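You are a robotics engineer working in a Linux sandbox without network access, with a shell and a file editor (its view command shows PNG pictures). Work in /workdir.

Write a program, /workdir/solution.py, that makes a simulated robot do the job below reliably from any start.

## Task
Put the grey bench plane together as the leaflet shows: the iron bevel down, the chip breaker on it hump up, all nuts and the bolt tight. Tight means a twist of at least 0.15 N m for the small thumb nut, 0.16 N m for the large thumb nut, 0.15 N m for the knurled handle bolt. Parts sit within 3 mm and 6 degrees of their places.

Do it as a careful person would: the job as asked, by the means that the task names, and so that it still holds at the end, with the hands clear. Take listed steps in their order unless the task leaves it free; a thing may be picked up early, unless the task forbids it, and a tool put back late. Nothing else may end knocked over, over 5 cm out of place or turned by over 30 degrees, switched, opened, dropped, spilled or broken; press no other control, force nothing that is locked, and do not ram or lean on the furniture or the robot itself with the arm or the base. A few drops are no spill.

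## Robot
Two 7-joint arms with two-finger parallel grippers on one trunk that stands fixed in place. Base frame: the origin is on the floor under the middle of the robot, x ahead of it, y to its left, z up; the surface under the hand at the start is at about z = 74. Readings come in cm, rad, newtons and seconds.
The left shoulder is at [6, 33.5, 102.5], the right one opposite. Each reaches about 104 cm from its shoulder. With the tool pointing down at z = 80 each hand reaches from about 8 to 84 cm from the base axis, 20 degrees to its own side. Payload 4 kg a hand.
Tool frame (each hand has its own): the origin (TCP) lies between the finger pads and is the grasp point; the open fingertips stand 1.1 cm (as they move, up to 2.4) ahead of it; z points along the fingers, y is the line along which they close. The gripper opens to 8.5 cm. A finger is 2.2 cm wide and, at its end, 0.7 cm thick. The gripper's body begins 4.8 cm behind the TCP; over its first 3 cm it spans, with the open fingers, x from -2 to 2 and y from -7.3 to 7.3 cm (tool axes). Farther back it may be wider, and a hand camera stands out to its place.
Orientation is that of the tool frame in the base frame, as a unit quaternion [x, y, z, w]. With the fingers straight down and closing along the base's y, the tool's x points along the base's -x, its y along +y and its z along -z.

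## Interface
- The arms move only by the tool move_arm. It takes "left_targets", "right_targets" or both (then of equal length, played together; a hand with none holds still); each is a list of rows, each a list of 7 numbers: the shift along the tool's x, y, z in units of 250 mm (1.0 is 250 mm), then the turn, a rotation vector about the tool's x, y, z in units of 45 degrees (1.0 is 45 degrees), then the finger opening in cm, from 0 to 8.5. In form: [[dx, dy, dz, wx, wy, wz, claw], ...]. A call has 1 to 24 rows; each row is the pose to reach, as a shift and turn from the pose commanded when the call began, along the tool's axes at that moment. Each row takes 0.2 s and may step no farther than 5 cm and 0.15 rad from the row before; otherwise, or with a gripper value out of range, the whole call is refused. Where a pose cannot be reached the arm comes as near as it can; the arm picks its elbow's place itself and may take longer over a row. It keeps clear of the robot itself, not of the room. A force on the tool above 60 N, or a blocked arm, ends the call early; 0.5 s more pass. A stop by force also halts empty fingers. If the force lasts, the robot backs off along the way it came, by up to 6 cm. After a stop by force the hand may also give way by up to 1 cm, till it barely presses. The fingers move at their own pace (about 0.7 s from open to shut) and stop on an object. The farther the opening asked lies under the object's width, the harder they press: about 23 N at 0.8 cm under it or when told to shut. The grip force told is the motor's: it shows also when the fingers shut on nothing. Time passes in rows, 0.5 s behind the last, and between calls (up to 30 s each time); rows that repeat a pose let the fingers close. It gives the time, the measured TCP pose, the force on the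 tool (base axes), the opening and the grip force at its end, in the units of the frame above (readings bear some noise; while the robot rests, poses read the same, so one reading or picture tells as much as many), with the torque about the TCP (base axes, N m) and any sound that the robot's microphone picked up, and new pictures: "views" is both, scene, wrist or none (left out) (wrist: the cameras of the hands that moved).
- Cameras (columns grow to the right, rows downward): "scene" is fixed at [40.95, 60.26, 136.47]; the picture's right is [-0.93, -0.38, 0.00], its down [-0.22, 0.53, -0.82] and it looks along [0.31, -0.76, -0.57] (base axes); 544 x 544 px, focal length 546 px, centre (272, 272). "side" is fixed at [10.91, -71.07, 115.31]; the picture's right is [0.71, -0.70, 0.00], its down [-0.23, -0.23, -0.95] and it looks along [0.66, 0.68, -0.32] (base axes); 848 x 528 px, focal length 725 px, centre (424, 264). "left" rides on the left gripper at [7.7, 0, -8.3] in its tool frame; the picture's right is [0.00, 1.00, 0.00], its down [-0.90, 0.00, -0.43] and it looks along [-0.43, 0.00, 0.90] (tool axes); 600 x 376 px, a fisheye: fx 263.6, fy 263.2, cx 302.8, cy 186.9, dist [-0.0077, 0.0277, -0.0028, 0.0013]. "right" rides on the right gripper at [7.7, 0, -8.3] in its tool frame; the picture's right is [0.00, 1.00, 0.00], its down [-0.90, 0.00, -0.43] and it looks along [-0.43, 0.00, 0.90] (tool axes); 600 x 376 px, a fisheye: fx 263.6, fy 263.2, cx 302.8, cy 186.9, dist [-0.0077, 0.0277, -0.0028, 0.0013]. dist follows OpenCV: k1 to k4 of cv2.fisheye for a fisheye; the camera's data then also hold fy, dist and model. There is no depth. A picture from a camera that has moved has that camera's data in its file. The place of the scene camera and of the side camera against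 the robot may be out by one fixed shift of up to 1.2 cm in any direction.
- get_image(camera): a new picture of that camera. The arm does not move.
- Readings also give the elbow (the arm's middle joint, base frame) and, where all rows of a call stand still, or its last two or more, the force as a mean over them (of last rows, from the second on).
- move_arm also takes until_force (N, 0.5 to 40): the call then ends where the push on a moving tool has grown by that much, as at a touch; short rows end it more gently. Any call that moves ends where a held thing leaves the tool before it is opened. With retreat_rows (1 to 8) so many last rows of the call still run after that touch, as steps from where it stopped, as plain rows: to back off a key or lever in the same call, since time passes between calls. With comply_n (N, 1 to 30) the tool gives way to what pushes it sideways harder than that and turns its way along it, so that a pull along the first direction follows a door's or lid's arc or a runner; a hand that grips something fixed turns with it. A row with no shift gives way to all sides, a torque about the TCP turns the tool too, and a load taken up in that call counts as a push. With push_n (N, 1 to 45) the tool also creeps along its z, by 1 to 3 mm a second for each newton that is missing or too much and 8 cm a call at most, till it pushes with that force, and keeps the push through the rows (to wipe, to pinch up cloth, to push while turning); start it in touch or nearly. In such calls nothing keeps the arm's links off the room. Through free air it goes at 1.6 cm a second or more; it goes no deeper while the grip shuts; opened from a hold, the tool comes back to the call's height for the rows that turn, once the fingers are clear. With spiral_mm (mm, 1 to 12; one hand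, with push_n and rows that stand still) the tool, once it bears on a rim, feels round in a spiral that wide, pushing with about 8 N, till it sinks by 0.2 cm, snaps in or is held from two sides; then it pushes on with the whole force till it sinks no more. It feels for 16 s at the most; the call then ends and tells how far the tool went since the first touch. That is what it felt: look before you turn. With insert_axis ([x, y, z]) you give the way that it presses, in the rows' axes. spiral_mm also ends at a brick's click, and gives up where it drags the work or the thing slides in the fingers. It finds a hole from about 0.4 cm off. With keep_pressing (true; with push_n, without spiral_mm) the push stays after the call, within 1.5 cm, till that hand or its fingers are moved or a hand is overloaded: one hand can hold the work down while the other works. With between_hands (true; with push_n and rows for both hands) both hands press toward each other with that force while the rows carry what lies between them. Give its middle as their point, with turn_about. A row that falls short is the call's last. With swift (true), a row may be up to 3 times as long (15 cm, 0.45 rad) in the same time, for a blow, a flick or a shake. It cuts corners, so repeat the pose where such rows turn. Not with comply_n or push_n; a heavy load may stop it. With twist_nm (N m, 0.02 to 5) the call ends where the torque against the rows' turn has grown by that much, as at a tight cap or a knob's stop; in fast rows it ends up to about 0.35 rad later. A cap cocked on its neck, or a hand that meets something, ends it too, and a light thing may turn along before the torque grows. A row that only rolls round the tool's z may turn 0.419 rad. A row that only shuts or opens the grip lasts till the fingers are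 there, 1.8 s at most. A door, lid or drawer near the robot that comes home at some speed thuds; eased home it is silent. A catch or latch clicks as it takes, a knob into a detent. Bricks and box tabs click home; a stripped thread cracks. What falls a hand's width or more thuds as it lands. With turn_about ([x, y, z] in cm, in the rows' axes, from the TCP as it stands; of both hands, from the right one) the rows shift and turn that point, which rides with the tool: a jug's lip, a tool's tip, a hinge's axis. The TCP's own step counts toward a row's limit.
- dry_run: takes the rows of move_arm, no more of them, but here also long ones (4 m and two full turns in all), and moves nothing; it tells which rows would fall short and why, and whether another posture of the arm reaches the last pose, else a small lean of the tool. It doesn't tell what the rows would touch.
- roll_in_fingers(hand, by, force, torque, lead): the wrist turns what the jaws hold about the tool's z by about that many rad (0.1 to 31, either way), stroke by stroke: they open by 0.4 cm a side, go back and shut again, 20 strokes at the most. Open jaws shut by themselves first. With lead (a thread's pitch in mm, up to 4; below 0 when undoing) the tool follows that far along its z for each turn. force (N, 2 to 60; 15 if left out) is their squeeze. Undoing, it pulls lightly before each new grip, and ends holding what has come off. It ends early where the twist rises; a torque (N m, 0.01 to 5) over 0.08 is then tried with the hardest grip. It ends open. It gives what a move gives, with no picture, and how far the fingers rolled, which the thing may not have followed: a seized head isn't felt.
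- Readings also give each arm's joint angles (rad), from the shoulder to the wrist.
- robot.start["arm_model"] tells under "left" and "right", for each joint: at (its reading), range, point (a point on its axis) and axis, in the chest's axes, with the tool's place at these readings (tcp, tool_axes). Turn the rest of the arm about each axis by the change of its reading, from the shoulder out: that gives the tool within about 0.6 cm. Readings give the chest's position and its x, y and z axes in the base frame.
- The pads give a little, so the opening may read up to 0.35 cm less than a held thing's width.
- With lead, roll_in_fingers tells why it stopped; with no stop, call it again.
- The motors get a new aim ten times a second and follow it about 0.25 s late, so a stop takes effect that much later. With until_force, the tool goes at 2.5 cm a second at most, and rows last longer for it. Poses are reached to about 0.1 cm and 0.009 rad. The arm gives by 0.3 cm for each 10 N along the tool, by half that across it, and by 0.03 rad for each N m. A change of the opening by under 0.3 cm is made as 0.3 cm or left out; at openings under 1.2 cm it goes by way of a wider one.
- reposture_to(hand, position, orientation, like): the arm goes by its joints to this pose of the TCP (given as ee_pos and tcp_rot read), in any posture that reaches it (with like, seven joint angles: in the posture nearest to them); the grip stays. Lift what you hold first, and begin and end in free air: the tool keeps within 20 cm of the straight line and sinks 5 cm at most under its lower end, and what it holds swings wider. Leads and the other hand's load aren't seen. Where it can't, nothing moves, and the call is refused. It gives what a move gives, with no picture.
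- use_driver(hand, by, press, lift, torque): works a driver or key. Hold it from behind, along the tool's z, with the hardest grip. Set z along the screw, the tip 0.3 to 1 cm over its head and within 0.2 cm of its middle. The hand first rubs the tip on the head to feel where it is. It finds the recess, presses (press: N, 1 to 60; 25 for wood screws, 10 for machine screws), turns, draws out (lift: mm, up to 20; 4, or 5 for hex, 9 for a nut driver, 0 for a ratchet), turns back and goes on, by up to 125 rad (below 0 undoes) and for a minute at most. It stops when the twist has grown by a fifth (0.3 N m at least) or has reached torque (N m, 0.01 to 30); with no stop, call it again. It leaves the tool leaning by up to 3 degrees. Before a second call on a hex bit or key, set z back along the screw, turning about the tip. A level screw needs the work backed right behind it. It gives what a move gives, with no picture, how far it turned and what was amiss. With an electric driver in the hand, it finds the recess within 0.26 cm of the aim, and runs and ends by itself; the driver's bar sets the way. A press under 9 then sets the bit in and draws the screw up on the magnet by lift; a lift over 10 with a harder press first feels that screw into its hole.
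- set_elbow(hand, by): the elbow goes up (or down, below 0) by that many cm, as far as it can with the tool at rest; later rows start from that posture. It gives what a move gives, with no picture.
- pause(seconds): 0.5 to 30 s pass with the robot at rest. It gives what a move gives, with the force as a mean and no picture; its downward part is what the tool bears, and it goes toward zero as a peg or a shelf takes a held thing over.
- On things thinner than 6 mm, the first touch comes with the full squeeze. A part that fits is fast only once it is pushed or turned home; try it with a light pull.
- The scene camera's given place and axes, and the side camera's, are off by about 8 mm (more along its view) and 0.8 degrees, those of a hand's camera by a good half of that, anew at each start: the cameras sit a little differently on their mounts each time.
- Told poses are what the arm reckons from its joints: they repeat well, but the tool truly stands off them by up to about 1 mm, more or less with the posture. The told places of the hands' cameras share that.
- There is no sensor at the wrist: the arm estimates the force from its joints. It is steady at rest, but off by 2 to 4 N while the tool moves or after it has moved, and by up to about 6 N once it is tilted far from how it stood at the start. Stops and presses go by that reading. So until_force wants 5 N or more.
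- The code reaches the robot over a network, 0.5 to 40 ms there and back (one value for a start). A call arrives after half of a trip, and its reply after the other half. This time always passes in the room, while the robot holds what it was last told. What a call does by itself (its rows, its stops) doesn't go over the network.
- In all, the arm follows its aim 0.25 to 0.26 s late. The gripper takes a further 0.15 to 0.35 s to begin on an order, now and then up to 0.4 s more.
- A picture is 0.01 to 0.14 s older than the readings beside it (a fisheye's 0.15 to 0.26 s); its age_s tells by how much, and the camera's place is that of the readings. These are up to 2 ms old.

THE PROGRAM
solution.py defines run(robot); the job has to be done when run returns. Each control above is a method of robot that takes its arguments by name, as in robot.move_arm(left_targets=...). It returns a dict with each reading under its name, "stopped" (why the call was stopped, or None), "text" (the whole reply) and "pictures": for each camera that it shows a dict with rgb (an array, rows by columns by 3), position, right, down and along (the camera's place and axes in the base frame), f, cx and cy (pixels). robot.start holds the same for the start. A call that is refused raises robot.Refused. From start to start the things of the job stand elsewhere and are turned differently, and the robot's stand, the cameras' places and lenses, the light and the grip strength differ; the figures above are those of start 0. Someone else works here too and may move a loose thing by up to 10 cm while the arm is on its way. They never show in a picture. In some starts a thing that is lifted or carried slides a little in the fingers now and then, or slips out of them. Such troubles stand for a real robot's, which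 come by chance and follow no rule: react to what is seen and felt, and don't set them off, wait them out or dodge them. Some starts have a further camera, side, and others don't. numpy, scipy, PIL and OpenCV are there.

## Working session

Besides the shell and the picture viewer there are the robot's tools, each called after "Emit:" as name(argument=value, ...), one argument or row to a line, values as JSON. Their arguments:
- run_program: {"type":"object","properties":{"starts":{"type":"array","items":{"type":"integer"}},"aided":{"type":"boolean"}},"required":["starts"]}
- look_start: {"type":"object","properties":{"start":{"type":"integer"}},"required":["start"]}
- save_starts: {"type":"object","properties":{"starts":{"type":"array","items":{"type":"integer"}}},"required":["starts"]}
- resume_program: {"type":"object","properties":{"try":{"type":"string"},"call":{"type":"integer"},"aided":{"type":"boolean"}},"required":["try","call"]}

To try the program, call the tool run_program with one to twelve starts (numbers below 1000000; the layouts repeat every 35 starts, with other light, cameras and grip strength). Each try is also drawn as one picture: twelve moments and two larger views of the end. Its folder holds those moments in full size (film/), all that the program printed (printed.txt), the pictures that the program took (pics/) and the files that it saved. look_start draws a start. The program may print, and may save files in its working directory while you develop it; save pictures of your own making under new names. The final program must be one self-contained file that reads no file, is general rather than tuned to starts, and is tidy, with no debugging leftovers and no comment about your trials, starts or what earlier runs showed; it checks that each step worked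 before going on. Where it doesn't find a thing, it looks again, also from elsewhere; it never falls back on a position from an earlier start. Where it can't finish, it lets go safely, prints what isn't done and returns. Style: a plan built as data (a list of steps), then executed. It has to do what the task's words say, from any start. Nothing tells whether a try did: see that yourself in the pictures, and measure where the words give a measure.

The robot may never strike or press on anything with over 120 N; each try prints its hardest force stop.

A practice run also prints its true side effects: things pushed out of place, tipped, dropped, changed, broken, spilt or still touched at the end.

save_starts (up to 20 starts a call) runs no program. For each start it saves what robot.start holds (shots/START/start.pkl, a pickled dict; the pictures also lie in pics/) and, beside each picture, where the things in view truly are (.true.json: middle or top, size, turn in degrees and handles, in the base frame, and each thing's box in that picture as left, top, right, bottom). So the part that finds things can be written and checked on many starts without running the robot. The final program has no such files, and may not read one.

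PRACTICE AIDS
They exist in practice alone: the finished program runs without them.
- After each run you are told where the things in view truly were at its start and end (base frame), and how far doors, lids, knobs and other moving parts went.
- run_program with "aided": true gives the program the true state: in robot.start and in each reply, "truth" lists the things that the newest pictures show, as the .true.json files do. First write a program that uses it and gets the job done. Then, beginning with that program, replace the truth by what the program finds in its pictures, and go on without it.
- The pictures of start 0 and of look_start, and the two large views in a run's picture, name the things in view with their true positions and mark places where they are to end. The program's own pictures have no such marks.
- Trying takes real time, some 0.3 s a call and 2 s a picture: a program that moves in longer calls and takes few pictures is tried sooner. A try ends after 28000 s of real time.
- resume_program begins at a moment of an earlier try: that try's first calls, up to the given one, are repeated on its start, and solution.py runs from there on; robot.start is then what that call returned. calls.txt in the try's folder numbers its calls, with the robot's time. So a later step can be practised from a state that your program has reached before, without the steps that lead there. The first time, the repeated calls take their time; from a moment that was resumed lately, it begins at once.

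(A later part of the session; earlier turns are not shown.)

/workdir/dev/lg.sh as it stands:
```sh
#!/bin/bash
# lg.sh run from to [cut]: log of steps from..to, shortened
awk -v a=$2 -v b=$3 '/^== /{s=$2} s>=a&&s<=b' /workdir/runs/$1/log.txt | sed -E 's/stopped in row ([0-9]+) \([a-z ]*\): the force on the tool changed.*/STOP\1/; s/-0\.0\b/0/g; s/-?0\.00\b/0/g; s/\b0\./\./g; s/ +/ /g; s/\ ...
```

```bash
cd /workdir; grep -H "wrench\|!!" runs/032*/log.txt | sed -E 's/runs\///; s/\/log.txt: */ /; s/ F \[.*gap/ gap/; s/\b0\./\./g; s/ +/ /g' | cut -c1-200; grep -H "inspect" runs/032*/log.txt | sed -E 's/runs\/032_start//; s/\/log.txt: */ /; s/-0\.0\b/0/g; s/-?0\.00\b/0/g; s/\b0\./\./g; s/ +/ /g' | cut -c1-130 | grep "^87\|^139"; grep -H "^== 99" runs/032*/log.txt
```

```text
032_start139 492s wrench [.14 .23 .13 .05 .13] of .186 [2.05, 2.07, 2.07, 2.05, 2.07] gap 2.81 .2
032_start139 700s wrench [.16 .12 .22 .07 .21] of .189 [2.12, 2.21, 2.16, 2.16, 2.21] gap 2.88 .1
032_start139 1132s wrench [ .19 .04 .2 .19 .23 .16 .2 .09 .26 -.04 .17 .35 -.01] of .152 [3.08, 3.15, 3.15, 3.08, 3.2, 3.15, 3.13, 3.2, 3.15, 3.13, 3.2, 3.15, 3.13] gap 3.89 .1
032_start139 1446s wrench [.03 .19 .18 .09 .2 ] of .185 [2.07, 2.07, 2.05, 2.07, 2.07] gap 2.81 .0
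032_start61 431s wrench [.26 .21 .15 .3 ] of .202 [2.09, 2.03, 2.09, 2.09] gap 2.75 .2
032_start61 680s wrench [.16 .21 .25 .31] of .210 [2.2, 2.12, 2.2, 2.15] gap 2.93 .0
032_start61 1077s wrench [ .08 .28 .29 .08 .41 .35 -.02 .21 .27 .24] of .168 [3.16, 3.19, 3.13, 3.16, 3.19, 3.13, 3.16, 3.19, 3.07, 3.16] gap 3.92 .0
032_start61 1384s wrench [.03 .24 .2 .16] of .206 [2.09, 2.09, 2.03, 2.09] gap 2.75 .1
032_start70 396s wrench [.06 .25 .22 .09] of .242 [2.09, 2.09, 2.04, 2.09] gap 2.76 .1
032_start70 611s wrench FREE [.03 .17 .09] of .247 [2.21, 2.16, 2.16] gap 2.93 .1
032_start70 670s wrench [.33 .39 .13 .24] of .246 [2.21, 2.16, 2.16, 2.21] gap 2.83 .0
032_start70 1023s wrench [.13 .13 .25 .05 .15 .31] of .193 [3.07, 3.19, 3.17, 3.12, 3.19, 3.17] gap 3.89 .1
032_start70 1367s wrench [ .16 .33 -.08 .16] of .235 [2.09, 2.09, 2.04, 2.09] gap 2.76 .1
032_start87 472s wrench [.28 .11 .34 .21] of .219 [2.03, 2.08, 2.08, 2.03] gap 2.72 .0
032_start87 719s wrench [.31 .12 .27 .33] of .230 [2.16, 2.16, 2.21, 2.16] gap 2.91 .1
032_start87 1096s wrench [-.05 .1 .4 .06 .21 .39 .11 .12 .39] of .179 [3.12, 3.2, 3.17, 3.12, 3.2, 3.17, 3.17, 3.2, 3.12] gap 3.84 .0
032_start87 1447s wrench [.1 .17 .19 .18] of .221 [2.08, 2.08, 2.03, 2.08] gap 2.75 .1
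139 275s v33 frog inspect [.03 .07 -.05|.1 -.2 0] s=.60 err [ .05 .05 -.15] tilt 45 yaw -90.0
139 320s v40 frog nut inspect [.02 0 .86|.1 .1 0] s=.86 err [ . -.01 -.01] tilt 0 yaw -86.0
139 326s v41 frog nut inspect [-.08 -.02 .60|.1 -.5 .0] s=.87 err [ .01 .14 -.24] tilt 0 yaw -86.0
139 497s v42 frog nut inspect [-.01 0 .14|.0 .2 .0] s=.82 err [ .03 .03 -.02] tilt 0 yaw 162.0
139 541s v49 handle inspect [-.06 .04 .24|.5 -.4 .4] s=.63 err [ .01 -.08 .17] tilt 0 yaw -90.0
139 584s v56 bolt inspect [.02 -.01 .21|.3 .9 0] s=.80 err [-.05 -.02 -.3 ] tilt 0 yaw -125.0
139 587s v57 bolt inspect [.02 0 .29|.1 1.0 .0] s=.80 err [-.03 -.03 -.22] tilt 0 yaw -125.0
139 704s v58 bolt inspect [.01 0 .08|-.2 .7 .0] s=.83 err [-.09 -.03 -.04] tilt 0 yaw -115.0
139 752s v65 iron inspect [-.02 .01 -.01|.2 .3 -.2] s=.78 err [-. . -.14] tilt 45 yaw -91.0
139 801s v72 breaker inspect [.01 -.01 0|0 .3 -.1] s=.78 err [-.04 .06 -.05] tilt 45 yaw -91.0
139 841s v79 cap inspect [.01 .02 .09|-.2 -1.0 .3] s=.54 err [-.09 -.09 .18] tilt 45 yaw -91.0
139 881s v86 large nut inspect [-.03 .03 .62|0 .0 0] s=.70 err [ .06 .01 -.21] tilt 45 yaw -164.0
139 884s v87 large nut inspect [.02 0 .74|.1 .1 0] s=.63 err [ .02 .04 -.14] tilt 45 yaw -164.0
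139 1136s v88 large nut inspect [.01 .02 .04|-.1 .1 0] s=.62 err [-. .06 -.13] tilt 45 yaw 62.0
139 1176s v95 ring inspect [.07 0 -.07|-.2 .3 0] s=.87 err [-.01 .03 -.19] tilt 0 yaw -55.0
139 1274s v106 knob inspect [-.01 -.03 -.02|.5 -.3 .1] s=.75 err [-.1 -.01 -.1 ] tilt 0 yaw 142.0
139 1312s v113 knob nut inspect [-.06 -.04 .51|.3 -.5 0] s=.84 err [-.1 .04 -.18] tilt 0 yaw -53.0
139 1315s v114 knob nut inspect [-.03 -.04 .52|.3 -.1 .0] s=.77 err [-.13 .03 -.18] tilt 0 yaw -53.0
139 1450s v115 knob nut inspect [-.01 .01 -.03|0 -.1 .0] s=.81 err [ . -. -.13] tilt 0 yaw -165.0
87 236s v29 frog inspect [.03 .04 .04|.4 -.4 -.5] s=.59 err [ .08 .01 -.02] tilt 45 yaw -100.0
87 311s v41 frog nut inspect [-.07 0 .50|-.1 -.6 0] s=.85 err [ .04 .17 -.3 ] tilt 0 yaw -28.0
87 315s v42 frog nut inspect [-.07 -.03 .52|.2 -.6 .0] s=.84 err [-. .13 -.3 ] tilt 0 yaw -28.0
87 477s v43 frog nut inspect [.01 -.01 .09|.2 .2 0] s=.81 err [ .01 .06 -.01] tilt 0 yaw -144.0
87 566s v57 handle inspect [-.05 -.04 .15|-.2 .1 -.1] s=.68 err [-.02 -.11 .13] tilt 0 yaw -100.0
87 612s v64 bolt inspect [.01 -.01 .12|.4 .5 .0] s=.71 err [ .01 .07 -.35] tilt 0 yaw -119.0
87 615s v65 bolt inspect [.02 -.01 .26|.3 .9 0] s=.80 err [-.08 .02 -.25] tilt 0 yaw -119.0
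87 723s v66 bolt inspect [.01 0 .05|.0 .6 0] s=.78 err [ .07 .02 -.04] tilt 0 yaw -116.0
87 769s v73 iron inspect [-.05 -.02 0|.2 .4 .2] s=.79 err [ .07 .05 -.16] tilt 45 yaw -101.0
87 807s v80 breaker inspect [-.03 -.05 .08|-.2 .3 .3] s=.74 err [ .1 .07 -.04] tilt 45 yaw -101.0
87 844s v87 cap inspect [0 .03 .19|-.1 .1 .1] s=.66 err [ .01 -.02 .26] tilt 45 yaw -101.0
87 882s v94 large nut inspect [.01 .01 .75|.1 -.1 0] s=.76 err [ .02 .03 -.12] tilt 45 yaw -41.0
87 885s v95 large nut inspect [0 0 .76|.1 .1 .1] s=.73 err [-.02 .05 -.14] tilt 45 yaw -41.0
87 1099s v96 large nut inspect [-.02 0 .06|.3 -.1 -.1] s=.73 err [ .05 .03 -.14] tilt 45 yaw 167.0
87 1188s v107 ring inspect [-.01 .05 -.08|-.4 -.3 0] s=.90 err [-.07 .01 -.18] tilt 0 yaw -124.0
87 1287s v118 knob inspect [0 -.02 .05|.7 0 0] s=.79 err [-.05 .05 -.04] tilt 0 yaw -57.0
87 1324s v125 knob nut inspect [-.05 -.05 .52|.2 -.3 .0] s=.77 err [-.05 .11 -.18] tilt 0 yaw 56.0
87 1327s v126 knob nut inspect [0 .01 .66|0 .1 -.1] s=.78 err [-.01 .05 -.01] tilt 0 yaw 56.0
87 1452s v127 knob nut inspect [.01 -.01 -.02|0 .1 .0] s=.69 err [-.03 .06 -.1 ] tilt 0 yaw -60.0
runs/032_start139/log.txt:== 99 take the hands clear t=1450 call=698 real=1908
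runs/032_start61/log.txt:== 99 take the hands clear t=1389 call=692 real=1824
runs/032_start70/log.txt:== 99 take the hands clear t=1371 call=671 real=1760
runs/032_start87/log.txt:== 99 take the hands clear t=1452 call=715 real=1904
```

View /workdir/runs/032_start139/film.png

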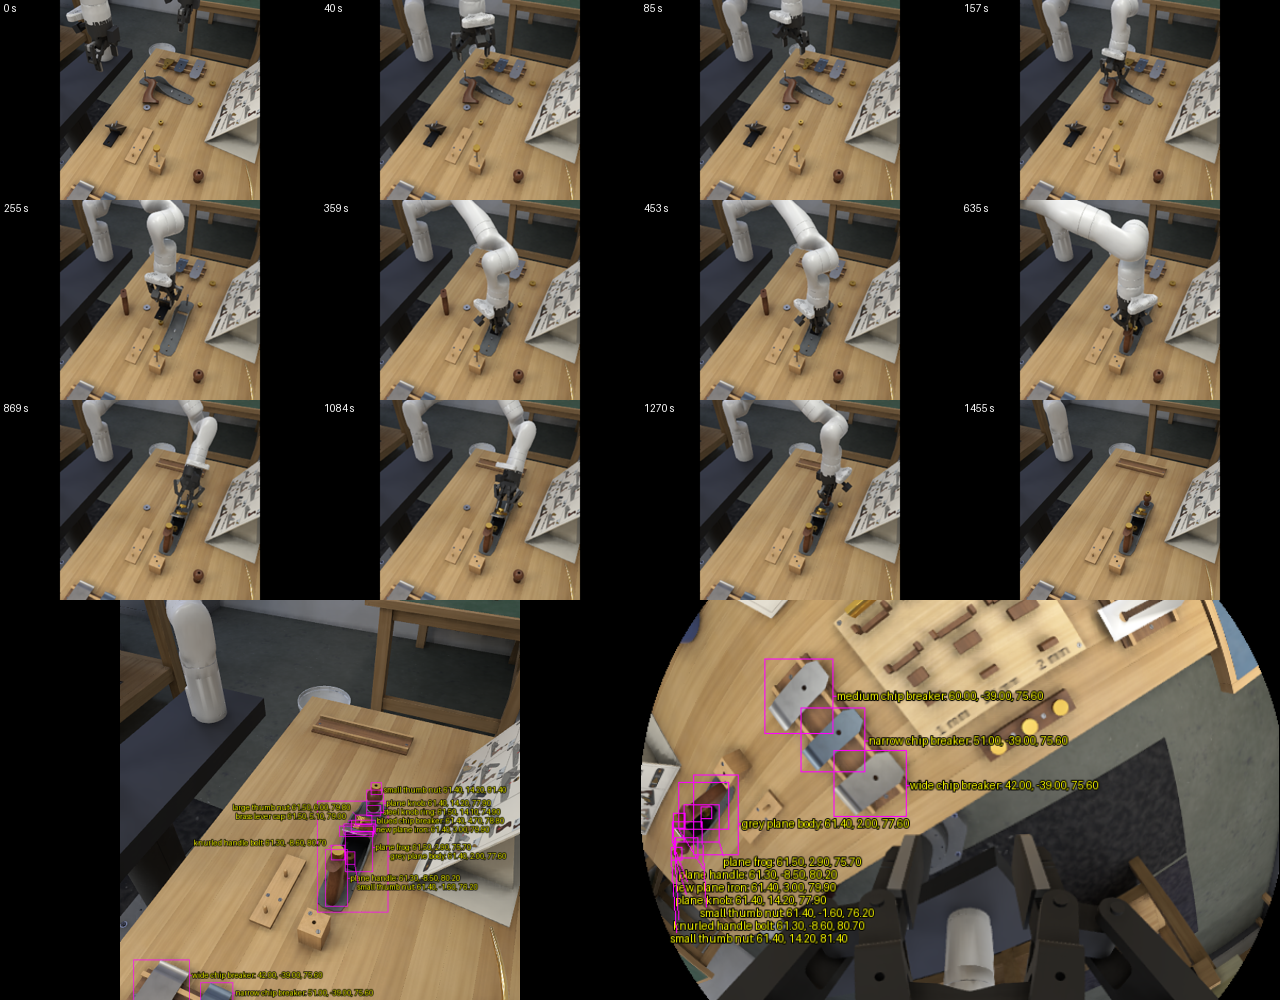

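Emit:
run_program(
  starts=[89,67,103,85,93,65,44,41],
  aided=true,
)

```text
start 89: the program ran to its end; ended at 1635 s after 813 calls; force stops 0; side effects: none; picture: runs/033_start89/film.png
truly, at the start (base frame, cm): grey plane body middle [56.9, -4.8, 77.6], turned -92.0 degrees; plane frog middle [44.5, -31.8, 75.2], turned -90.0 degrees; plane handle middle [76.7, -48.6, 79.7], turned -103.0 degrees; new plane iron middle [64.0, 20.2, 75.7], turned -90.0 degrees; blued chip breaker middle [55.0, 20.1, 75.9], turned -90.0 degrees; brass lever cap middle [45.9, 18.3, 76.0], turned -91.0 degrees; steel knob ring middle [60.7, -45.5, 74.4], turned 154.0 degrees; plane knob middle [75.1, -22.2, 76.6], turned 120.0 degrees; small thumb nut middle [47.4, -1.8, 74.9], turned -52.0 degrees; knurled handle bolt middle [66.0, -38.5, 81.2], turned -90.0 degrees; large thumb nut middle [42.0, -15.0, 74.7], turned -87.0 degrees; small thumb nut middle [48.9, -12.4, 74.9], turned 106.0 degrees; wide chip breaker middle [47.0, -59.0, 75.6], turned -90.0 degrees; narrow chip breaker middle [56.0, -59.0, 75.6], turned -90.0 degrees; medium chip breaker middle [65.0, -59.0, 75.6], turned -90.0 degrees; plane leaflet middle [90.1, 3.8, 87.3], turned -89.0 degrees
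truly, at the end (base frame, cm): grey plane body middle [56.9, -4.7, 77.6], turned -92.0 degrees; plane frog middle [57.0, -3.8, 75.7], turned -92.0 degrees; plane handle middle [56.5, -15.2, 80.2], turned -92.0 degrees; new plane iron middle [57.0, -3.6, 79.9], turned -92.0 degrees; blued chip breaker middle [57.0, -2.0, 78.8], turned -92.0 degrees; brass lever cap middle [57.1, -1.5, 79.0], turned -92.0 degrees; steel knob ring middle [57.4, 7.5, 74.9], turned 101.0 degrees; plane knob middle [57.4, 7.5, 77.9], turned -162.0 degrees; small thumb nut middle [57.3, 7.5, 81.4], turned -160.0 degrees; knurled handle bolt middle [56.5, -15.3, 80.7], turned -76.0 degrees; large thumb nut middle [57.1, -0.7, 79.8], turned 60.0 degrees; small thumb nut middle [56.7, -8.3, 76.2], turned -131.0 degrees; wide chip breaker middle [47.0, -59.0, 75.6], turned -90.0 degrees; narrow chip breaker middle [56.0, -59.0, 75.6], turned -90.0 degrees; medium chip breaker middle [65.0, -59.0, 75.6], turned -90.0 degrees
Trying to start a small thumb nut on the frog's stud: it slipped out of the fingers.
Trying to lay the lever cap on the chip breaker: it slipped out of the fingers.
Trying to lay the lever cap on the chip breaker: there is no room for the hand.
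Trying to put the knob on the ring: it slipped out of the fingers.
Trying to put the knob on the ring: it slipped out of the fingers.
The plane is together.

start 67: the program ran to its end; ended at 1539 s after 718 calls; force stops 0; side effects: none; picture: runs/033_start67/film.png
truly, at the start (base frame, cm): grey plane body middle [60.9, -5.9, 77.6], turned -17.0 degrees; plane frog middle [49.5, -31.8, 75.2], turned -90.0 degrees; plane handle middle [61.3, -46.4, 79.7], turned -69.0 degrees; new plane iron middle [69.0, 20.2, 75.7], turned -90.0 degrees; blued chip breaker middle [60.0, 20.1, 75.9], turned -90.0 degrees; brass lever cap middle [51.0, 19.7, 76.0], turned -90.0 degrees; steel knob ring middle [58.0, 5.4, 74.4], turned 96.0 degrees; plane knob middle [85.4, -36.7, 76.6], turned -16.0 degrees; small thumb nut middle [58.6, -20.0, 74.9], turned 143.0 degrees; knurled handle bolt middle [71.0, -38.5, 81.2], turned -90.0 degrees; large thumb nut middle [50.2, 28.7, 74.7], turned -34.0 degrees; small thumb nut middle [78.7, -19.0, 74.9], turned -118.0 degrees
truly, at the end (base frame, cm): grey plane body middle [48.7, -9.7, 77.6], turned -112.0 degrees; plane frog middle [49.1, -8.9, 75.7], turned -112.0 degrees; plane handle middle [44.8, -19.4, 80.2], turned -112.0 degrees; new plane iron middle [49.1, -8.8, 79.9], turned -112.0 degrees; blued chip breaker middle [49.8, -7.2, 78.8], turned -112.0 degrees; brass lever cap middle [49.9, -6.8, 79.0], turned -113.0 degrees; steel knob ring middle [53.2, 1.7, 74.9], turned -164.0 degrees; plane knob middle [53.3, 1.7, 77.9], turned 50.0 degrees; small thumb nut middle [53.3, 1.6, 81.4], turned -44.0 degrees; knurled handle bolt middle [44.7, -19.6, 80.7], turned -75.0 degrees; large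 thumb nut middle [50.2, -6.1, 79.8], turned 149.0 degrees; small thumb nut middle [47.4, -13.1, 76.2], turned 41.0 degrees; wide chip breaker middle [52.0, -59.0, 75.6], turned -90.0 degrees; narrow chip breaker middle [61.0, -59.0, 75.6], turned -90.0 degrees; medium chip breaker middle [70.0, -59.0, 75.6], turned -90.0 degrees
Trying to lay the lever cap on the chip breaker: the plane is not where it was.
Trying to lay the lever cap on the chip breaker: the plane is not where it was.
The plane is together.

start 103: the program ran to its end; ended at 1562 s after 752 calls; force stops 0; side effects: none; picture: runs/033_start103/film.png
truly, at the start (base frame, cm): grey plane body middle [46.7, 11.4, 77.6], turned -179.0 degrees; plane frog middle [39.5, -16.8, 75.2], turned -90.0 degrees; plane handle middle [64.9, 10.6, 79.7], turned 95.0 degrees; new plane iron middle [59.0, 35.2, 75.7], turned -90.0 degrees; blued chip breaker middle [50.0, 35.1, 75.9], turned -90.0 degrees; brass lever cap middle [41.0, 34.7, 76.0], turned -90.0 degrees; steel knob ring middle [56.0, -7.3, 74.4], turned 80.0 degrees; plane knob middle [69.9, -26.7, 76.6], turned 5.0 degrees; small thumb nut middle [53.7, 18.0, 74.9], turned 15.0 degrees; knurled handle bolt middle [61.0, -23.5, 81.2], turned -90.0 degrees; large thumb nut middle [43.5, 3.0, 74.7], turned 131.0 degrees; small thumb nut middle [34.9, 25.9, 74.9], turned -71.0 degrees; narrow chip breaker middle [51.0, -44.0, 75.6], turned -90.0 degrees; wide chip breaker middle [42.0, -44.0, 75.6], turned -90.0 degrees; medium chip breaker middle [60.0, -44.0, 75.6], turned -90.0 degrees
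truly, at the end (base frame, cm): grey plane body middle [37.2, 5.0, 77.6], turned -101.0 degrees; plane frog middle [37.5, 6.0, 75.7], turned -101.0 degrees; plane handle middle [35.2, -5.2, 80.2], turned -101.0 degrees; new plane iron middle [37.5, 6.1, 79.9], turned -101.0 degrees; blued chip breaker middle [37.8, 7.7, 78.8], turned -101.0 degrees; brass lever cap middle [38.0, 8.1, 79.0], turned -101.0 degrees; steel knob ring middle [39.6, 17.1, 74.9], turned -143.0 degrees; plane knob middle [39.7, 17.1, 77.9], turned 52.0 degrees; small thumb nut middle [36.5, 1.5, 76.2], turned 141.0 degrees; knurled handle bolt middle [35.2, -5.4, 80.7], turned -68.0 degrees; large thumb nut middle [38.0, 9.0, 79.8], turned 86.0 degrees; small thumb nut middle [39.6, 17.0, 81.4], turned 155.0 degrees; wide chip breaker middle [42.0, -44.0, 75.6], turned -90.0 degrees; narrow chip breaker middle [51.0, -44.0, 75.6], turned -90.0 degrees; medium chip breaker middle [60.0, -44.0, 75.6], turned -90.0 degrees
The plane is together.

start 85: the program ran to its end; ended at 1642 s after 799 calls; force stops 0; side effects: none; picture: runs/033_start85/film.png
truly, at the start (base frame, cm): grey plane body middle [64.2, -9.8, 77.6], turned 75.0 degrees; plane frog middle [49.5, -31.8, 75.2], turned -90.0 degrees; plane handle middle [47.6, -4.3, 79.7], turned 4.0 degrees; new plane iron middle [69.0, 20.2, 75.7], turned -90.0 degrees; blued chip breaker middle [60.0, 20.1, 75.9], turned -90.0 degrees; brass lever cap middle [53.3, 19.7, 76.0], turned -91.0 degrees; steel knob ring middle [78.4, -28.3, 74.4], turned 57.0 degrees; plane knob middle [88.8, -28.4, 76.6], turned -16.0 degrees; small thumb nut middle [45.2, 13.9, 74.9], turned -127.0 degrees; knurled handle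 bolt middle [71.0, -38.5, 81.2], turned -90.0 degrees; large thumb nut middle [53.4, -19.6, 74.7], turned -37.0 degrees; small thumb nut middle [56.1, -32.2, 74.9], turned -49.0 degrees; wide chip breaker middle [52.0, -59.0, 75.6], turned -90.0 degrees; narrow chip breaker middle [61.0, -59.0, 75.6], turned -90.0 degrees
truly, at the end (base frame, cm): grey plane body middle [61.6, -5.7, 77.6], turned -91.0 degrees; plane frog middle [61.6, -4.7, 75.7], turned -91.0 degrees; plane handle middle [61.5, -16.2, 80.2], turned -91.0 degrees; new plane iron middle [61.6, -4.6, 79.9], turned -91.0 degrees; blued chip breaker middle [61.6, -2.9, 78.8], turned -91.0 degrees; brass lever cap middle [61.6, -2.5, 79.0], turned -91.0 degrees; steel knob ring middle [61.8, 6.5, 74.9], turned 141.0 degrees; plane knob middle [61.7, 6.5, 77.9], turned 33.0 degrees; small thumb nut middle [61.7, 6.5, 81.4], turned 22.0 degrees; knurled handle bolt middle [61.5, -16.3, 80.7], turned -78.0 degrees; large thumb nut middle [61.6, -1.7, 79.8], turned 14.0 degrees; small thumb nut middle [61.5, -9.3, 76.2], turned 103.0 degrees; wide chip breaker middle [52.0, -59.0, 75.6], turned -90.0 degrees; narrow chip breaker middle [61.0, -59.0, 75.6], turned -90.0 degrees; medium chip breaker middle [70.0, -59.0, 75.6], turned -90.0 degrees
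Trying to set the handle on its pins: it slipped out of the fingers.
Trying to start the large thumb nut: it slipped out of the fingers.
The plane is together.

start 93: the program ran to its end; ended at 2262 s after 1025 calls; force stops 0; side effects: none; picture: runs/033_start93/film.png
truly, at the start (base frame, cm): grey plane body middle [68.4, 14.6, 77.6], turned 88.0 degrees; plane frog middle [39.5, -31.8, 75.2], turned -90.0 degrees; plane handle middle [41.8, 6.0, 79.7], turned -70.0 degrees; new plane iron middle [59.0, 20.2, 75.7], turned -90.0 degrees; blued chip breaker middle [50.0, 20.1, 75.9], turned -90.0 degrees; brass lever cap middle [41.9, 18.4, 76.0], turned -87.0 degrees; steel knob ring middle [36.3, -21.4, 74.4], turned 172.0 degrees; plane knob middle [72.6, -34.9, 76.6], turned 82.0 degrees; small thumb nut middle [56.0, -12.7, 74.9], turned -30.0 degrees; knurled handle bolt middle [61.0, -38.5, 81.2], turned -90.0 degrees; large thumb nut middle [34.8, -15.6, 74.7], turned -129.0 degrees; small thumb nut middle [49.5, -0.2, 74.9], turned -101.0 degrees; plane leaflet middle [84.4, -5.5, 87.3], turned -92.0 degrees
truly, at the end (base frame, cm): grey plane body middle [62.7, -7.0, 77.6], turned -81.0 degrees; plane frog middle [62.6, -6.1, 75.7], turned -81.0 degrees; plane handle middle [64.3, -17.4, 80.2], turned -81.0 degrees; new plane iron middle [62.6, -6.0, 79.9], turned -81.0 degrees; blued chip breaker middle [62.3, -4.3, 78.8], turned -81.0 degrees; brass lever cap middle [62.3, -3.9, 79.0], turned -81.0 degrees; steel knob ring middle [60.8, 5.1, 74.9], turned -136.0 degrees; plane knob middle [60.8, 5.1, 77.9], turned 135.0 degrees; small thumb nut middle [60.8, 5.1, 81.4], turned -22.0 degrees; knurled handle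 bolt middle [64.4, -17.5, 80.7], turned -85.0 degrees; large thumb nut middle [62.1, -3.1, 79.8], turned 66.0 degrees; small thumb nut middle [63.3, -10.5, 76.2], turned -2.0 degrees; plane leaflet middle [84.4, -5.5, 87.3], turned -92.0 degrees; wide chip breaker middle [42.0, -59.0, 75.6], turned -90.0 degrees; narrow chip breaker middle [51.0, -59.0, 75.6], turned -90.0 degrees; medium chip breaker middle [60.0, -59.0, 75.6], turned -90.0 degrees
Trying to start a small thumb nut on the frog's stud: the fingers missed it.
Trying to start a small thumb nut on the frog's stud: it is not where it was.
Trying to put the ring on the front stud: there is no room for the hand.
Trying to tighten the knob's nut: it was not on its thread.
Trying CRASH py", line 2114, in carry_out     dev_step(step, assembler)  # DEV     ~~~~~~~~^^^^^^^^^^^^^^^^^   File "solution.py", line 2179, in dev_step     if time.time() - DEVT['t0'] > 3600: raise SystemExit('too long')                                         ^^^^^^^^^^^^^^^^^^^^^^^^^^^^ SystemExit: too long

start 65: the program ran to its end; ended at 1700 s after 817 calls; force stops 0; side effects: none; picture: runs/033_start65/film.png
truly, at the start (base frame, cm): grey plane body middle [71.6, 5.3, 77.6], turned -94.0 degrees; plane frog middle [49.5, -21.8, 75.2], turned -90.0 degrees; plane handle middle [56.5, -26.4, 79.7], turned -78.0 degrees; new plane iron middle [69.0, 30.2, 75.7], turned -90.0 degrees; blued chip breaker middle [60.0, 30.1, 75.9], turned -90.0 degrees; brass lever cap middle [51.5, 28.3, 76.0], turned -90.0 degrees; steel knob ring middle [58.4, 5.1, 74.4], turned 149.0 degrees; plane knob middle [51.1, -6.1, 76.6], turned -66.0 degrees; small thumb nut middle [48.6, 8.9, 74.9], turned 118.0 degrees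; knurled handle bolt middle [71.0, -28.5, 81.2], turned -90.0 degrees; large thumb nut middle [49.2, 18.6, 74.7], turned -84.0 degrees; small thumb nut middle [79.0, -11.5, 74.9], turned -9.0 degrees; wide chip breaker middle [52.0, -49.0, 75.6], turned -90.0 degrees; narrow chip breaker middle [61.0, -49.0, 75.6], turned -90.0 degrees; medium chip breaker middle [70.0, -49.0, 75.6], turned -90.0 degrees
truly, at the end (base frame, cm): grey plane body middle [65.4, 3.8, 77.6], turned -112.0 degrees; plane frog middle [65.8, 4.7, 75.7], turned -112.0 degrees; plane handle middle [61.5, -5.9, 80.2], turned -112.0 degrees; new plane iron middle [65.9, 4.8, 79.9], turned -111.0 degrees; blued chip breaker middle [66.5, 6.3, 78.8], turned -112.0 degrees; brass lever cap middle [66.7, 6.7, 79.0], turned -111.0 degrees; steel knob ring middle [69.9, 15.1, 74.9], turned 143.0 degrees; plane knob middle [70.0, 15.2, 77.9], turned -30.0 degrees; small thumb nut middle [69.9, 15.1, 81.4], turned -7.0 degrees; knurled handle bolt middle [61.5, -6.0, 80.7], turned -78.0 degrees; large thumb nut middle [66.9, 7.5, 79.8], turned 97.0 degrees; small thumb nut middle [64.1, 0.5, 76.2], turned 152.0 degrees; wide chip breaker middle [52.0, -49.0, 75.6], turned -90.0 degrees; narrow chip breaker middle [61.0, -49.0, 75.6], turned -90.0 degrees; medium chip breaker middle [70.0, -49.0, 75.6], turned -90.0 degrees
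The plane is together.

start 44: the program ran to its end; ended at 1462 s after 702 calls; force stops 0; side effects: none; picture: runs/033_start44/film.png
truly, at the start (base frame, cm): grey plane body middle [62.3, 21.0, 77.6], turned -3.0 degrees; plane frog middle [44.5, -16.8, 75.2], turned -90.0 degrees; plane handle middle [64.5, -8.4, 79.7], turned 99.0 degrees; new plane iron middle [64.0, 35.2, 75.7], turned -90.0 degrees; blued chip breaker middle [55.0, 35.1, 75.9], turned -90.0 degrees; brass lever cap middle [46.7, 33.4, 76.0], turned -91.0 degrees; steel knob ring middle [56.8, -3.9, 74.4], turned 150.0 degrees; plane knob middle [51.0, -22.9, 76.6], turned 91.0 degrees; small thumb nut middle [40.8, 1.7, 74.9], turned 87.0 degrees; knurled handle bolt middle [66.0, -23.5, 81.2], turned -90.0 degrees; large thumb nut middle [37.6, 29.0, 74.7], turned -108.0 degrees; small thumb nut middle [63.9, 2.2, 74.9], turned -29.0 degrees; wide chip breaker middle [47.0, -44.0, 75.6], turned -90.0 degrees
truly, at the end (base frame, cm): grey plane body middle [46.4, 9.6, 77.6], turned -87.0 degrees; plane frog middle [46.3, 10.5, 75.7], turned -88.0 degrees; plane handle middle [46.8, -0.9, 80.2], turned -87.0 degrees; new plane iron middle [46.4, 10.6, 79.9], turned -88.0 degrees; blued chip breaker middle [46.3, 12.3, 78.8], turned -88.0 degrees; brass lever cap middle [46.3, 12.7, 79.0], turned -88.0 degrees; steel knob ring middle [45.8, 21.8, 74.9], turned 135.0 degrees; plane knob middle [45.8, 21.8, 77.9], turned 153.0 degrees; small thumb nut middle [45.8, 21.8, 81.4], turned -165.0 degrees; knurled handle bolt middle [46.9, -1.0, 80.7], turned -85.0 degrees; large thumb nut middle [46.2, 13.6, 79.8], turned 90.0 degrees; small thumb nut middle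 [46.5, 6.0, 76.2], turned 152.0 degrees; wide chip breaker middle [47.0, -44.0, 75.6], turned -90.0 degrees; narrow chip breaker middle [56.0, -44.0, 75.6], turned -90.0 degrees; medium chip breaker middle [65.0, -44.0, 75.6], turned -90.0 degrees
Trying to put the ring on the front stud: the fingers missed it.
Trying to put the ring on the front stud: it is not where it was.
The plane is together.

start 41: the program ran to its end; ended at 1488 s after 685 calls; force stops 0; side effects: none; picture: runs/033_start41/film.png
truly, at the start (base frame, cm): grey plane body middle [60.5, -1.4, 77.6], turned -178.0 degrees; plane frog middle [44.5, -26.8, 75.2], turned -90.0 degrees; plane handle middle [73.6, -26.1, 79.7], turned 1.0 degrees; new plane iron middle [64.0, 25.2, 75.7], turned -90.0 degrees; blued chip breaker middle [55.0, 25.1, 75.9], turned -90.0 degrees; brass lever cap middle [47.9, 24.8, 76.0], turned -86.0 degrees; steel knob ring middle [57.9, -13.5, 74.4], turned 143.0 degrees; plane knob middle [64.1, -43.3, 76.6], turned -98.0 degrees; small thumb nut middle [39.1, 4.2, 74.9], turned -13.0 degrees; knurled handle bolt middle [66.0, -33.5, 81.2], turned -90.0 degrees; large thumb nut middle [41.0, -10.3, 74.7], turned 174.0 degrees; small thumb nut middle [59.9, 8.9, 74.9], turned -166.0 degrees; wide chip breaker middle [47.0, -54.0, 75.6], turned -90.0 degrees; narrow chip breaker middle [56.0, -54.0, 75.6], turned -90.0 degrees; medium chip breaker middle [65.0, -54.0, 75.6], turned -90.0 degrees
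truly, at the end (base frame, cm): grey plane body middle [50.6, 0.6, 77.6], turned -101.0 degrees; plane frog middle [50.8, 1.5, 75.7], turned -101.0 degrees; plane handle middle [48.5, -9.8, 80.2], turned -102.0 degrees; new plane iron middle [50.8, 1.7, 79.9], turned -101.0 degrees; blued chip breaker middle [51.2, 3.3, 78.8], turned -101.0 degrees; brass lever cap middle [51.3, 3.7, 79.0], turned -101.0 degrees; steel knob ring middle [53.0, 12.6, 74.9], turned -81.0 degrees; plane knob middle [53.0, 12.6, 77.9], turned -141.0 degrees; small thumb nut middle [53.0, 12.6, 81.4], turned -113.0 degrees; knurled handle bolt middle [48.5, -9.8, 80.7], turned -67.0 degrees; large thumb nut middle [51.4, 4.5, 79.8], turned 72.0 degrees; small thumb nut middle [49.9, -2.9, 76.2], turned -25.0 degrees; wide chip breaker middle [47.0, -54.0, 75.6], turned -90.0 degrees; narrow chip breaker middle [56.0, -54.0, 75.6], turned -90.0 degrees; medium chip breaker middle [65.0, -54.0, 75.6], turned -90.0 degrees
Trying to start the large thumb nut: it is not where it was.
The plane is together.
```

```bash
cd /workdir; grep -H "wrench\|!!" runs/033*/log.txt | sed -E 's/runs\/033_start//; s/\/log.txt: */ /; s/ F \[.*gap.*//; s/\b0\./\./g; s/ +/ /g; s/,//g' | cut -c1-190
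```

```text
103 532s wrench [.15 .2 .09 .13 .08 .09 .13 .19 .04 .1 .21 .02 .15] of .137 [2.08 2.08 2.05 2.08 2.08 2.05 2.08 2.08 2.05 2.08 2.05 2.08 2.08]
103 821s wrench [.19 .21 .21 .22 .08 .25 .03 .14 .17 .03 .24 .22] of .143 [2.11 2.21 2.21 2.11 2.21 2.18 2.18 2.21 2.18 2.18 2.21 2.11]
103 1197s wrench [.12 .26 .24 .15] of .207 [3.17 3.2 3.07 3.2]
103 1548s wrench [.12 .21 .07 .13 .16 .1 .18 .16 .04 .22 .1 .11 .16] of .137 [2.08 2.08 2.08 2.08 2.05 2.08 2.08 2.05 2.08 2.08 2.05 2.08 2.08]
41 494s wrench [.21 .04 .17 .17 .14 .21 .15 .07 .2 ] of .165 [2.03 2.08 2.08 2.03 2.08 2.08 2.03 2.08 2.08]
41 729s wrench [.26 .22 .22 .23 .08 .19 .19] of .174 [2.21 2.16 2.16 2.21 2.13 2.21 2.21]
41 1159s wrench [ .16 -. .29 .14] of .248 [3.12 3.17 3.2 3.07]
41 1473s wrench [.09 .27 .09 .18 .09 .11 .2 .23 .03] of .164 [2.08 2.03 2.08 2.08 2.03 2.08 2.08 2.03 2.08]
44 457s wrench [.25 .24 .12 .13] of .245 [2.09 2.03 2.09 2.09]
44 742s wrench [.14 .16 .32 .07 .2 .24 .1 .06 .19 .1 .19 .14] of .142 [2.12 2.2 2.15 2.15 2.2 2.15 2.15 2.2 2.12 2.15 2.2 2.12]
44 1100s wrench [ .4 .39 .2 .27 .37 -.04 .42] of .191 [3.19 3.13 3.16 3.19 3.13 3.16 3.19]
44 1453s wrench [.01 .26 .2 .13] of .249 [2.09 2.09 2.03 2.09]
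65 633s wrench [ .09 .24 .08 .11 .08 .11 .13 .06 .14 .15 -.01 .27 .2 .1 .14] of .125 [2.08 2.04 2.08 2.08 2.04 2.08 2.08 2.04 2.08 2.08 2.04 2.08 2.08 2.04 2.08]
65 926s wrench [.14 .24 .09 .16 .2 .16 .21 .17 .17 .2 .14 .11 .17] of .136 [2.2 2.16 2.16 2.2 2.16 2.16 2.2 2.12 2.2 2.2 2.12 2.2 2.16]
65 1282s wrench [.02 .33 .34 .05 .17 .15 .2 ] of .192 [3.16 3.2 3.12 3.16 3.2 3.08 3.2]
65 1691s wrench [ .12 .23 .06 .15 .1 .09 .17 .1 .16 .15 .04 .07 .23 -.01 .13] of .126 [2.08 2.04 2.08 2.08 2.04 2.08 2.08 2.04 2.08 2.08 2.04 2.08 2.08 2.04 2.08]
67 537s wrench [ .1 .17 .15 -.02 .22 .05 .1 .28] of .168 [2.08 2.08 2.04 2.08 2.08 2.04 2.08 2.08]
67 769s wrench [.18 .26 .09 .07 .23 .13 .27] of .175 [2.2 2.16 2.16 2.2 2.12 2.2 2.2]
67 1193s wrench [.44 .04 .31 .47] of .253 [3.16 3.12 3.2 3.12]
67 1525s wrench [.25 .07 .16 .27 .12 .18 .06] of .173 [2.04 2.08 2.08 2.04 2.08 2.08 2.04]
85 478s wrench [.15 .12 .19 .09 .12 .25 .07 .13 .25] of .165 [2.05 2.08 2.08 2.05 2.08 2.08 2.05 2.08 2.08]
85 500s !! stopped in row 6 (right hand): the held thing left the tool; the commanded pose is now the measured one
85 736s wrench [.12 .26 .22 .15 .21 .09 .11] of .177 [2.18 2.21 2.11 2.21 2.21 2.11 2.21]
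85 888s !! stopped in row 12 (left hand): the held thing left the tool; the commanded pose is now the measured one
85 1099s wrench FREE [-.04 .35 -.03] of .249 [3.2 3.17 3.14]
85 1157s wrench [ .23 .44 -.05 .42] of .249 [3.2 3.14 3.17 3.2]
85 1530s wrench FREE [ .16 .2 .1 -.05 .02 -.01] of .168 [2.08 2.08 2.05 2.08 2.08 2.05]
85 1632s wrench [.08 .24 .23 .32 .23 .04 .15 .2 .05] of .164 [2.08 2.08 2.05 2.08 2.05 2.08 2.08 2.05 2.08]
89 215s !! stopped in row 10 (left hand): the held thing left the tool; the commanded pose is now the measured one
89 451s wrench [.38 .11 .23 .31] of .224 [2.08 2.05 2.08 2.05]
89 730s wrench [.16 .26 .2 .2 ] of .237 [2.15 2.21 2.11 2.21]
89 843s !! stopped in row 6 (left hand): the held thing left the tool; the commanded pose is now the measured one
89 1155s wrench [ .08 .19 .23 -.05 .17 .25 .04] of .187 [3.14 3.2 3.17 3.14 3.2 3.17 3.14]
89 1233s !! stopped in row 9 (right hand): the held thing left the tool; the commanded pose is now the measured one
89 1289s !! stopped in row 3 (right hand): the held thing left the tool; the commanded pose is now the measured one
89 1621s wrench [.14 .15 .27 .14] of .224 [2.05 2.08 2.08 2.05]
93 628s wrench [ .14 .08 .09 .15 .01 .1 .12 -.04 .12 .14 .04 .12 .17 .06 .15 .17 .01] of .110 [2.08 2.04 2.08 2.08 2.04 2.08 2.04 2.08 2.08 2.04 2.08 2.08 2.04 2.08 2.08 2.04 2.08]
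93 938s wrench [.05 .1 .19 .11 .14 .18 .11 .15 .17 .11 .11 .09 .11 .2 .07 .14] of .114 [2.16 2.2 2.16 2.16 2.2 2.12 2.2 2.2 2.12 2.2 2.16 2.16 2.2 2.16 2.16 2.2]
93 1330s wrench [.26 .13 .26 .18 .17 .29 . .19 .18] of .176 [3.08 3.16 3.16 3.08 3.2 3.16 3.12 3.2 3.16]
93 1741s wrench FREE [ .36 -.11 .09 .16 .12 .1 .03 -.02 .01 .11 .02] of .116 [2.04 2.08 2.08 2.04 2.08 2.08 2.04 2.08 2.08 2.04 2.08]
93 1788s wrench FREE [.01 .1 .01] of .114 [2.04 2.08 2.08]
93 1847s wrench FREE [-.01 -.05 -.01] of .114 [2.04 2.08 2.08]
93 2034s wrench FREE [ .01 .17 .22 .07 -.04 .2 .03 .17 .17 -.03 .13 .09 .11 -.02 -. ] of .109 [2.08 2.08 2.04 2.08 2.08 2.04 2.08 2.08 2.04 2.08 2.08 2.04 2.08 2.08 2.04]
93 2258s wrench [ .03 .15 .17 .05 .15 .01 .04 .05 .1 .09 .06 -.01 .03 .18 .17 .05 .17] of .112 [2.08 2.08 2.04 2.08 2.08 2.04 2.08 2.08 2.04 2.08 2.08 2.04 2.08 2.08 2.04 2.08 2.08]
```

```bash
cd /workdir && dev/lg.sh 033_start93 14 99 190
```

```text
== 14 put the ring on the front stud t=1334 call=612 real=2279
 route left g0 1.00*.18 of .18 False
 1341s v92 ring locate s=.87 [36.37 -21.38 74.02|.0 0 -61.0] err [.07 .02 .02] tilt 0 yaw 172.0
 1343s v93 ring locate s=.91 [36.38 -21.35 73.98|.0 0 -61.1] err [.08 .05 -.02] tilt 0 yaw 172.0
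 1349s grab F [1. -.9 -1.] gap 3.16 19.9
 1350s v94 ring load .03 [-.14 -.01 -.10|.0 -.3 0] s=.80 err [.1 .1 -.02] tilt 0 yaw 172.0
Trying to put the ring on the front stud: there is no room for the hand.
== 14 put the ring on the front stud t=1351 call=624 real=2300
 route left g3 1.00*.09 of .18 ('[42.00 0 74.00|.0 0 60.0]', False)
 1362s v95 ring load .03 [-.14 .03 -.10|.0 -.2 0] s=.78 err [.04 .08 .01] tilt 0 yaw -172.0
 1365s put down [-.01 .04 -.10|.1 .0 .1] F [1.6 -2.7 .8] gap 3.16 20.4
 route left g0 1.00*.18 of .18 False
 1370s v96 ring locate s=.89 [42.04 -.01 73.98|0 0 -45.3] err [.04 -.01 -.02] tilt 0 yaw -172.0
 1373s v97 ring locate s=.91 [41.99 0 73.99|0 0 -44.6] err [-.01 . -.01] tilt 0 yaw -172.0
 1378s grab F [1.9 -2. .3] gap 3.16 19.4
 1379s v98 ring load .04 [.03 0 -.02|0 0 0] s=.84 err [.03 .1 -.01] tilt 0 yaw -172.0
 1387s v100 ring load .04 [.04 -.02 -.02|0 .5 0] s=.83 err [-.04 .06 -.01] tilt 0 yaw -134.0
 1387s v100 body plane s=.82 [62.85 -7.07 74.05|.0 -.3 -81.4] err [-.06 .04 .06] tilt 0 yaw -81.0
 1392s v101 ring load .03 [.04 0 -.01|0 .8 0] s=.83 err [.04 .02 -.02] tilt 1 yaw -134.0
 1392s v101 body plane s=.82 [62.85 -7.07 74.04|.0 -.3 -81.4] err [-.06 .04 .05] tilt 0 yaw -81.0
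 1392s hover [.03 0 .06|-.1 -.1 -.1] F [1.3 -3.8 -.3] gap 3.16 19.7
 1398s lower 0 [.01 -.02 0|.0 -.1 75.0] F [.2 -1.9 4.4] gap 3.16 19.5
 1404s v102 body plane s=.80 [62.85 -7.08 74.03|0 -.2 -81.4] err [-.06 .03 .04] tilt 0 yaw -81.0
 1404s v102 ring inspect [-.01 -.01 -.02|0 -.1 -.1] s=.89 err [.02 .01 -.02] tilt 0 yaw -134.0
== 15 put the knob on the ring t=1404 call=660 real=2378
 route right g0 .93*.89 of .90 False
 1415s v103 knob locate s=.90 [72.65 -35.03 74.17|-1.4 -.3 -16.6] err [.04 -.07 .17] tilt 0 yaw 82.0
 1418s v104 knob locate s=.90 [72.62 -34.97 74.13|-1.3 -.3 -17.0] err [.01 -.02 .13] tilt 0 yaw 82.0
 1424s grab F [1.9 -.5 -1.8] gap 3.48 20.1
 1425s v105 knob load .06 [.07 .04 .09|.5 -.6 .0] s=.91 err [-.05 .03 .15] tilt 0 yaw 82.0
 1437s v107 knob load .07 [.02 .08 .08|.7 -.9 .0] s=.92 err [-.06 -.03 .12] tilt 0 yaw 139.0
 1437s v107 body plane s=.86 [62.74 -7.14 74.03|.0 -.1 -81.6] err [-.16 -.04 .04] tilt 0 yaw -81.0
 1442s v108 knob load .01 [.03 .10 .08|.9 -1.1 .0] s=.87 err [-.05 -.05 .09] tilt 0 yaw 139.0
 1442s v108 body plane s=.85 [62.74 -7.13 74.03|.1 -.1 -81.5] err [-.16 -.03 .04] tilt 0 yaw -81.0
 1442s hover [.01 0 .05|.3 .4 -.2] F [1.5 -.1 -1.4] gap 3.44 19.7
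 1451s lower .12 [.04 .01 .12|-.3 -.2 119.8] F [1.6 -1.4 1.2] gap 3.44 19.3 STOP21
 1455s v109 body plane s=.80 [62.76 -7.14 73.99|.0 -.1 -81.5] err [-.15 -.04 .] tilt 0 yaw -81.0
 1455s v109 knob inspect [0 -.03 -.05|.6 .2 0] s=.77 err [-.11 .02 -.07] tilt 0 yaw 140.0
== 16 start a small thumb nut on the knob's stud t=1455 call=694 real=2449
 route left g1 .94*.45 of .85 ('[42.00 0 74.00|.0 0 60.0]', False)
 1486s v110 knob nut locate s=.81 [56.26 -12.61 73.99|0 0 -164.5] err [.26 .09 -.01] tilt 0 yaw -30.0
 1488s v111 knob nut locate s=.83 [56.26 -12.60 74.02|.0 0 -164.4] err [.26 .1 .02] tilt 0 yaw -30.0
 1493s grab F [2.1 -4. -1.4] gap 2.04 19.6
 1494s v112 knob nut load .06 [.17 .05 -.02|0 0 .0] s=.86 err [.27 .12 .02] tilt 0 yaw -30.0
 1502s v113 knob nut load .04 [.19 .01 -.02|0 -.2 .0] s=.73 err [.01 .06 -.04] tilt 0 yaw 89.0
 1504s put down [.10 -.05 -.13|0 .3 -.3] F [2.6 -1.3 2.] gap 2.04 19.6
 route left g0 1.00*.90 of .90 False
 1510s v114 knob nut locate s=.91 [42.19 -.12 73.99|.0 .0 -44.9] err [-.01 .08 -.01] tilt 0 yaw 89.0
 1513s v115 knob nut locate s=.94 [42.18 -.12 74.00|.0 .0 -44.7] err [-.02 .08 .] tilt 0 yaw 89.0
 1518s grab F [1.5 -2.9 1.3] gap 2.04 19.6
 1518s v116 knob nut load .01 [-.04 .01 -.01|.0 -.1 0] s=.84 err [.04 .05 .] tilt 0 yaw 90.0
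 SLID? .76 .11
 1527s v118 knob nut load .11 [-.05 -.03 .14|-.3 -.2 .0] s=.77 err [.02 .13 .03] tilt 0 yaw 134.0
 1527s v118 body plane s=.82 [62.84 -7.10 74.01|.1 -.2 -81.4] err [-.07 . .02] tilt 0 yaw -81.0
 1536s v119 knob nut load .05 [-.08 .01 .14|-.3 -.1 .0] s=.67 err [-.04 .01 -.] tilt 1 yaw 134.0
 1536s v119 body plane s=.81 [62.84 -7.11 74.02|.0 -.2 -81.4] err [-.07 -. .03] tilt 0 yaw -81.0
 1536s hover [-.03 .03 -.01|.2 -.3 .1] F [1.4 -3.2 -.2] gap 2.0 20.1
 1541s lower -.02 [-.02 .01 .68|.4 -.1 80.2] F [2.9 -2.1 .7] gap 2.0 20.1 STOP7
 1545s catch None rise 0 [-.07 .03 .66|.4 -.2 40.2] F [4.9 -1.5 -2.5] gap 2.0 20.2
 1549s v120 body plane s=.81 [62.84 -7.03 73.93|.1 0 -81.5] err [-.06 .06 -.06] tilt 0 yaw -81.0
 1549s v120 knob nut inspect [-.08 -.03 .54|.4 -.6 0] s=.71 err [-.03 .11 -.12] tilt 0 yaw 93.0
== 17 tighten the knob's nut t=1549 call=753 real=2594
 1552s v121 body plane s=.89 [62.84 -7.09 73.98|.1 -.1 -81.4] err [-.07 .01 -.01] tilt 0 yaw -81.0
 1552s v121 knob nut inspect [-.06 -.03 .55|.2 -.4 .1] s=.83 err [-.05 .05 -.08] tilt 0 yaw 93.0
 roll -1.15 1.15 height .55
 1635s wound 6.1 turns in 17 F [3.2 -.6 .1] gap 2.08 14.9
 1741s wrench FREE [.36 -.11 .09 .16 .12 .1 .03 -.02 .01 .11 .02] of .116 [2.04, 2.08, 2.08, 2.04, 2.08, 2.08, 2.04, 2.08, 2.08, 2.04, 2.08] F [1.4 -2. .5] gap 2.8 .1
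 1756s wound 1.0 turns in 3 F [2.3 -1.3 -.2] gap 2.04 13.8
 1788s wrench FREE [.01 .1 .01] of .114 [2.04, 2.08, 2.08] F [1.6 -2.3 .6] gap 2.8 .1
 1816s wound 2.0 turns in 6 F [4. .2 .4] gap 2.04 14.0
 1847s wrench FREE [-.01 -.05 -.01] of .114 [2.04, 2.08, 2.08] F [2.3 -1.5 -.9] gap 2.76 .0
 1890s wound 3.0 turns in 9 F [3.3 -.6 .6] gap 2.04 15.0
 2034s wrench FREE [.01 .17 .22 .07 -.04 .2 .03 .17 .17 -.03 .13 .09 .11 -.02 -.] of .109 [2.08, 2.08, 2.04, 2.08, 2.08, 2.04, 2.08, 2.08, 2.04, 2.08, 2.08, 2.04, 2.08, 2.08, 2.04] F [1.7 -2
 2038s v122 body plane s=.88 [62.81 -6.98 73.98|.1 -.1 -81.3] err [. .02 -.01] tilt 0 yaw -81.0
 2038s v122 knob nut inspect [-.04 .02 -.01|.0 -.3 .0] s=.82 err [-.04 .13 -.04] tilt 0 yaw -20.0
 2042s grab F [2.1 -1.6 .4] gap 2.08 19.9
 2044s lower -.71 [-.05 .02 -.01|-.3 -.1 59.9] F [1.7 -2.1 .1] gap 2.08 19.8 STOP3
 2047s catch None rise .01 [-.13 .01 -.11|-.3 .3 19.9] F [3.3 -1.1 -3.6] gap 2.04 20.0
Trying to tighten the knob's nut: it was not on its thread.
== 17 tighten the knob's nut t=2050 call=939 real=3501
 2054s v123 body plane s=.89 [62.78 -6.96 73.99|.1 -.1 -81.2] err [-.03 .04 -.] tilt 0 yaw -81.0
 2054s v123 knob nut inspect [-.03 .02 0|-.1 -.4 .1] s=.84 err [. .15 -.02] tilt 0 yaw -20.0
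 roll -1.15 1.15 height 0
 2093s wound 2.5 turns in 7 F [4.4 -3.4 .] gap 2.08 14.3
 2258s wrench [.03 .15 .17 .05 .15 .01 .04 .05 .1 .09 .06 -.01 .03 .18 .17 .05 .17] of .112 [2.08, 2.08, 2.04, 2.08, 2.08, 2.04, 2.08, 2.08, 2.04, 2.08, 2.08, 2.04, 2.08, 2.08, 2.04, 2.08, 2
 2262s v124 body plane s=.88 [62.75 -6.94 73.98|.1 -.1 -81.1] err [.04 .06 -.01] tilt 0 yaw -81.0
 2262s v124 knob nut inspect [-.04 .02 -.01|0 -.2 .0] s=.81 err [.05 .06 -.04] tilt 0 yaw -22.0
== 99 take the hands clear t=2262 call=1025 real=3891
Traceback (most recent call last):
 File "solution.py", line 2197, in run
 try: run_plain(DevRobot(robot))
 ~~~~~~~~~^^^^^^^^^^^^^^^^^
 File "solution.py", line 2129, in run
 if not carry_out(WITHDRAW, assembler):
 ~~~~~~~~~^^^^^^^^^^^^^^^^^^^^^
 File "solution.py", line 2114, in carry_out
 dev_step(step, assembler) # DEV
 ~~~~~~~~^^^^^^^^^^^^^^^^^
 File "solution.py", line 2179, in dev_step
 if time.time() - DEVT['t0'] > 3600: raise SystemExit('too long')
 ^^^^^^^^^^^^^^^^^^^^^^^^^^^^
SystemExit: too long
Trying CRASH py", line 2114, in carry_out dev_step(step, assembler) # DEV ~~~~~~~~^^^^^^^^^^^^^^^^^ File "solution.py", line 2179, in dev_step if time.time() - DEVT['t0'] > 3600: raise Syste
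```

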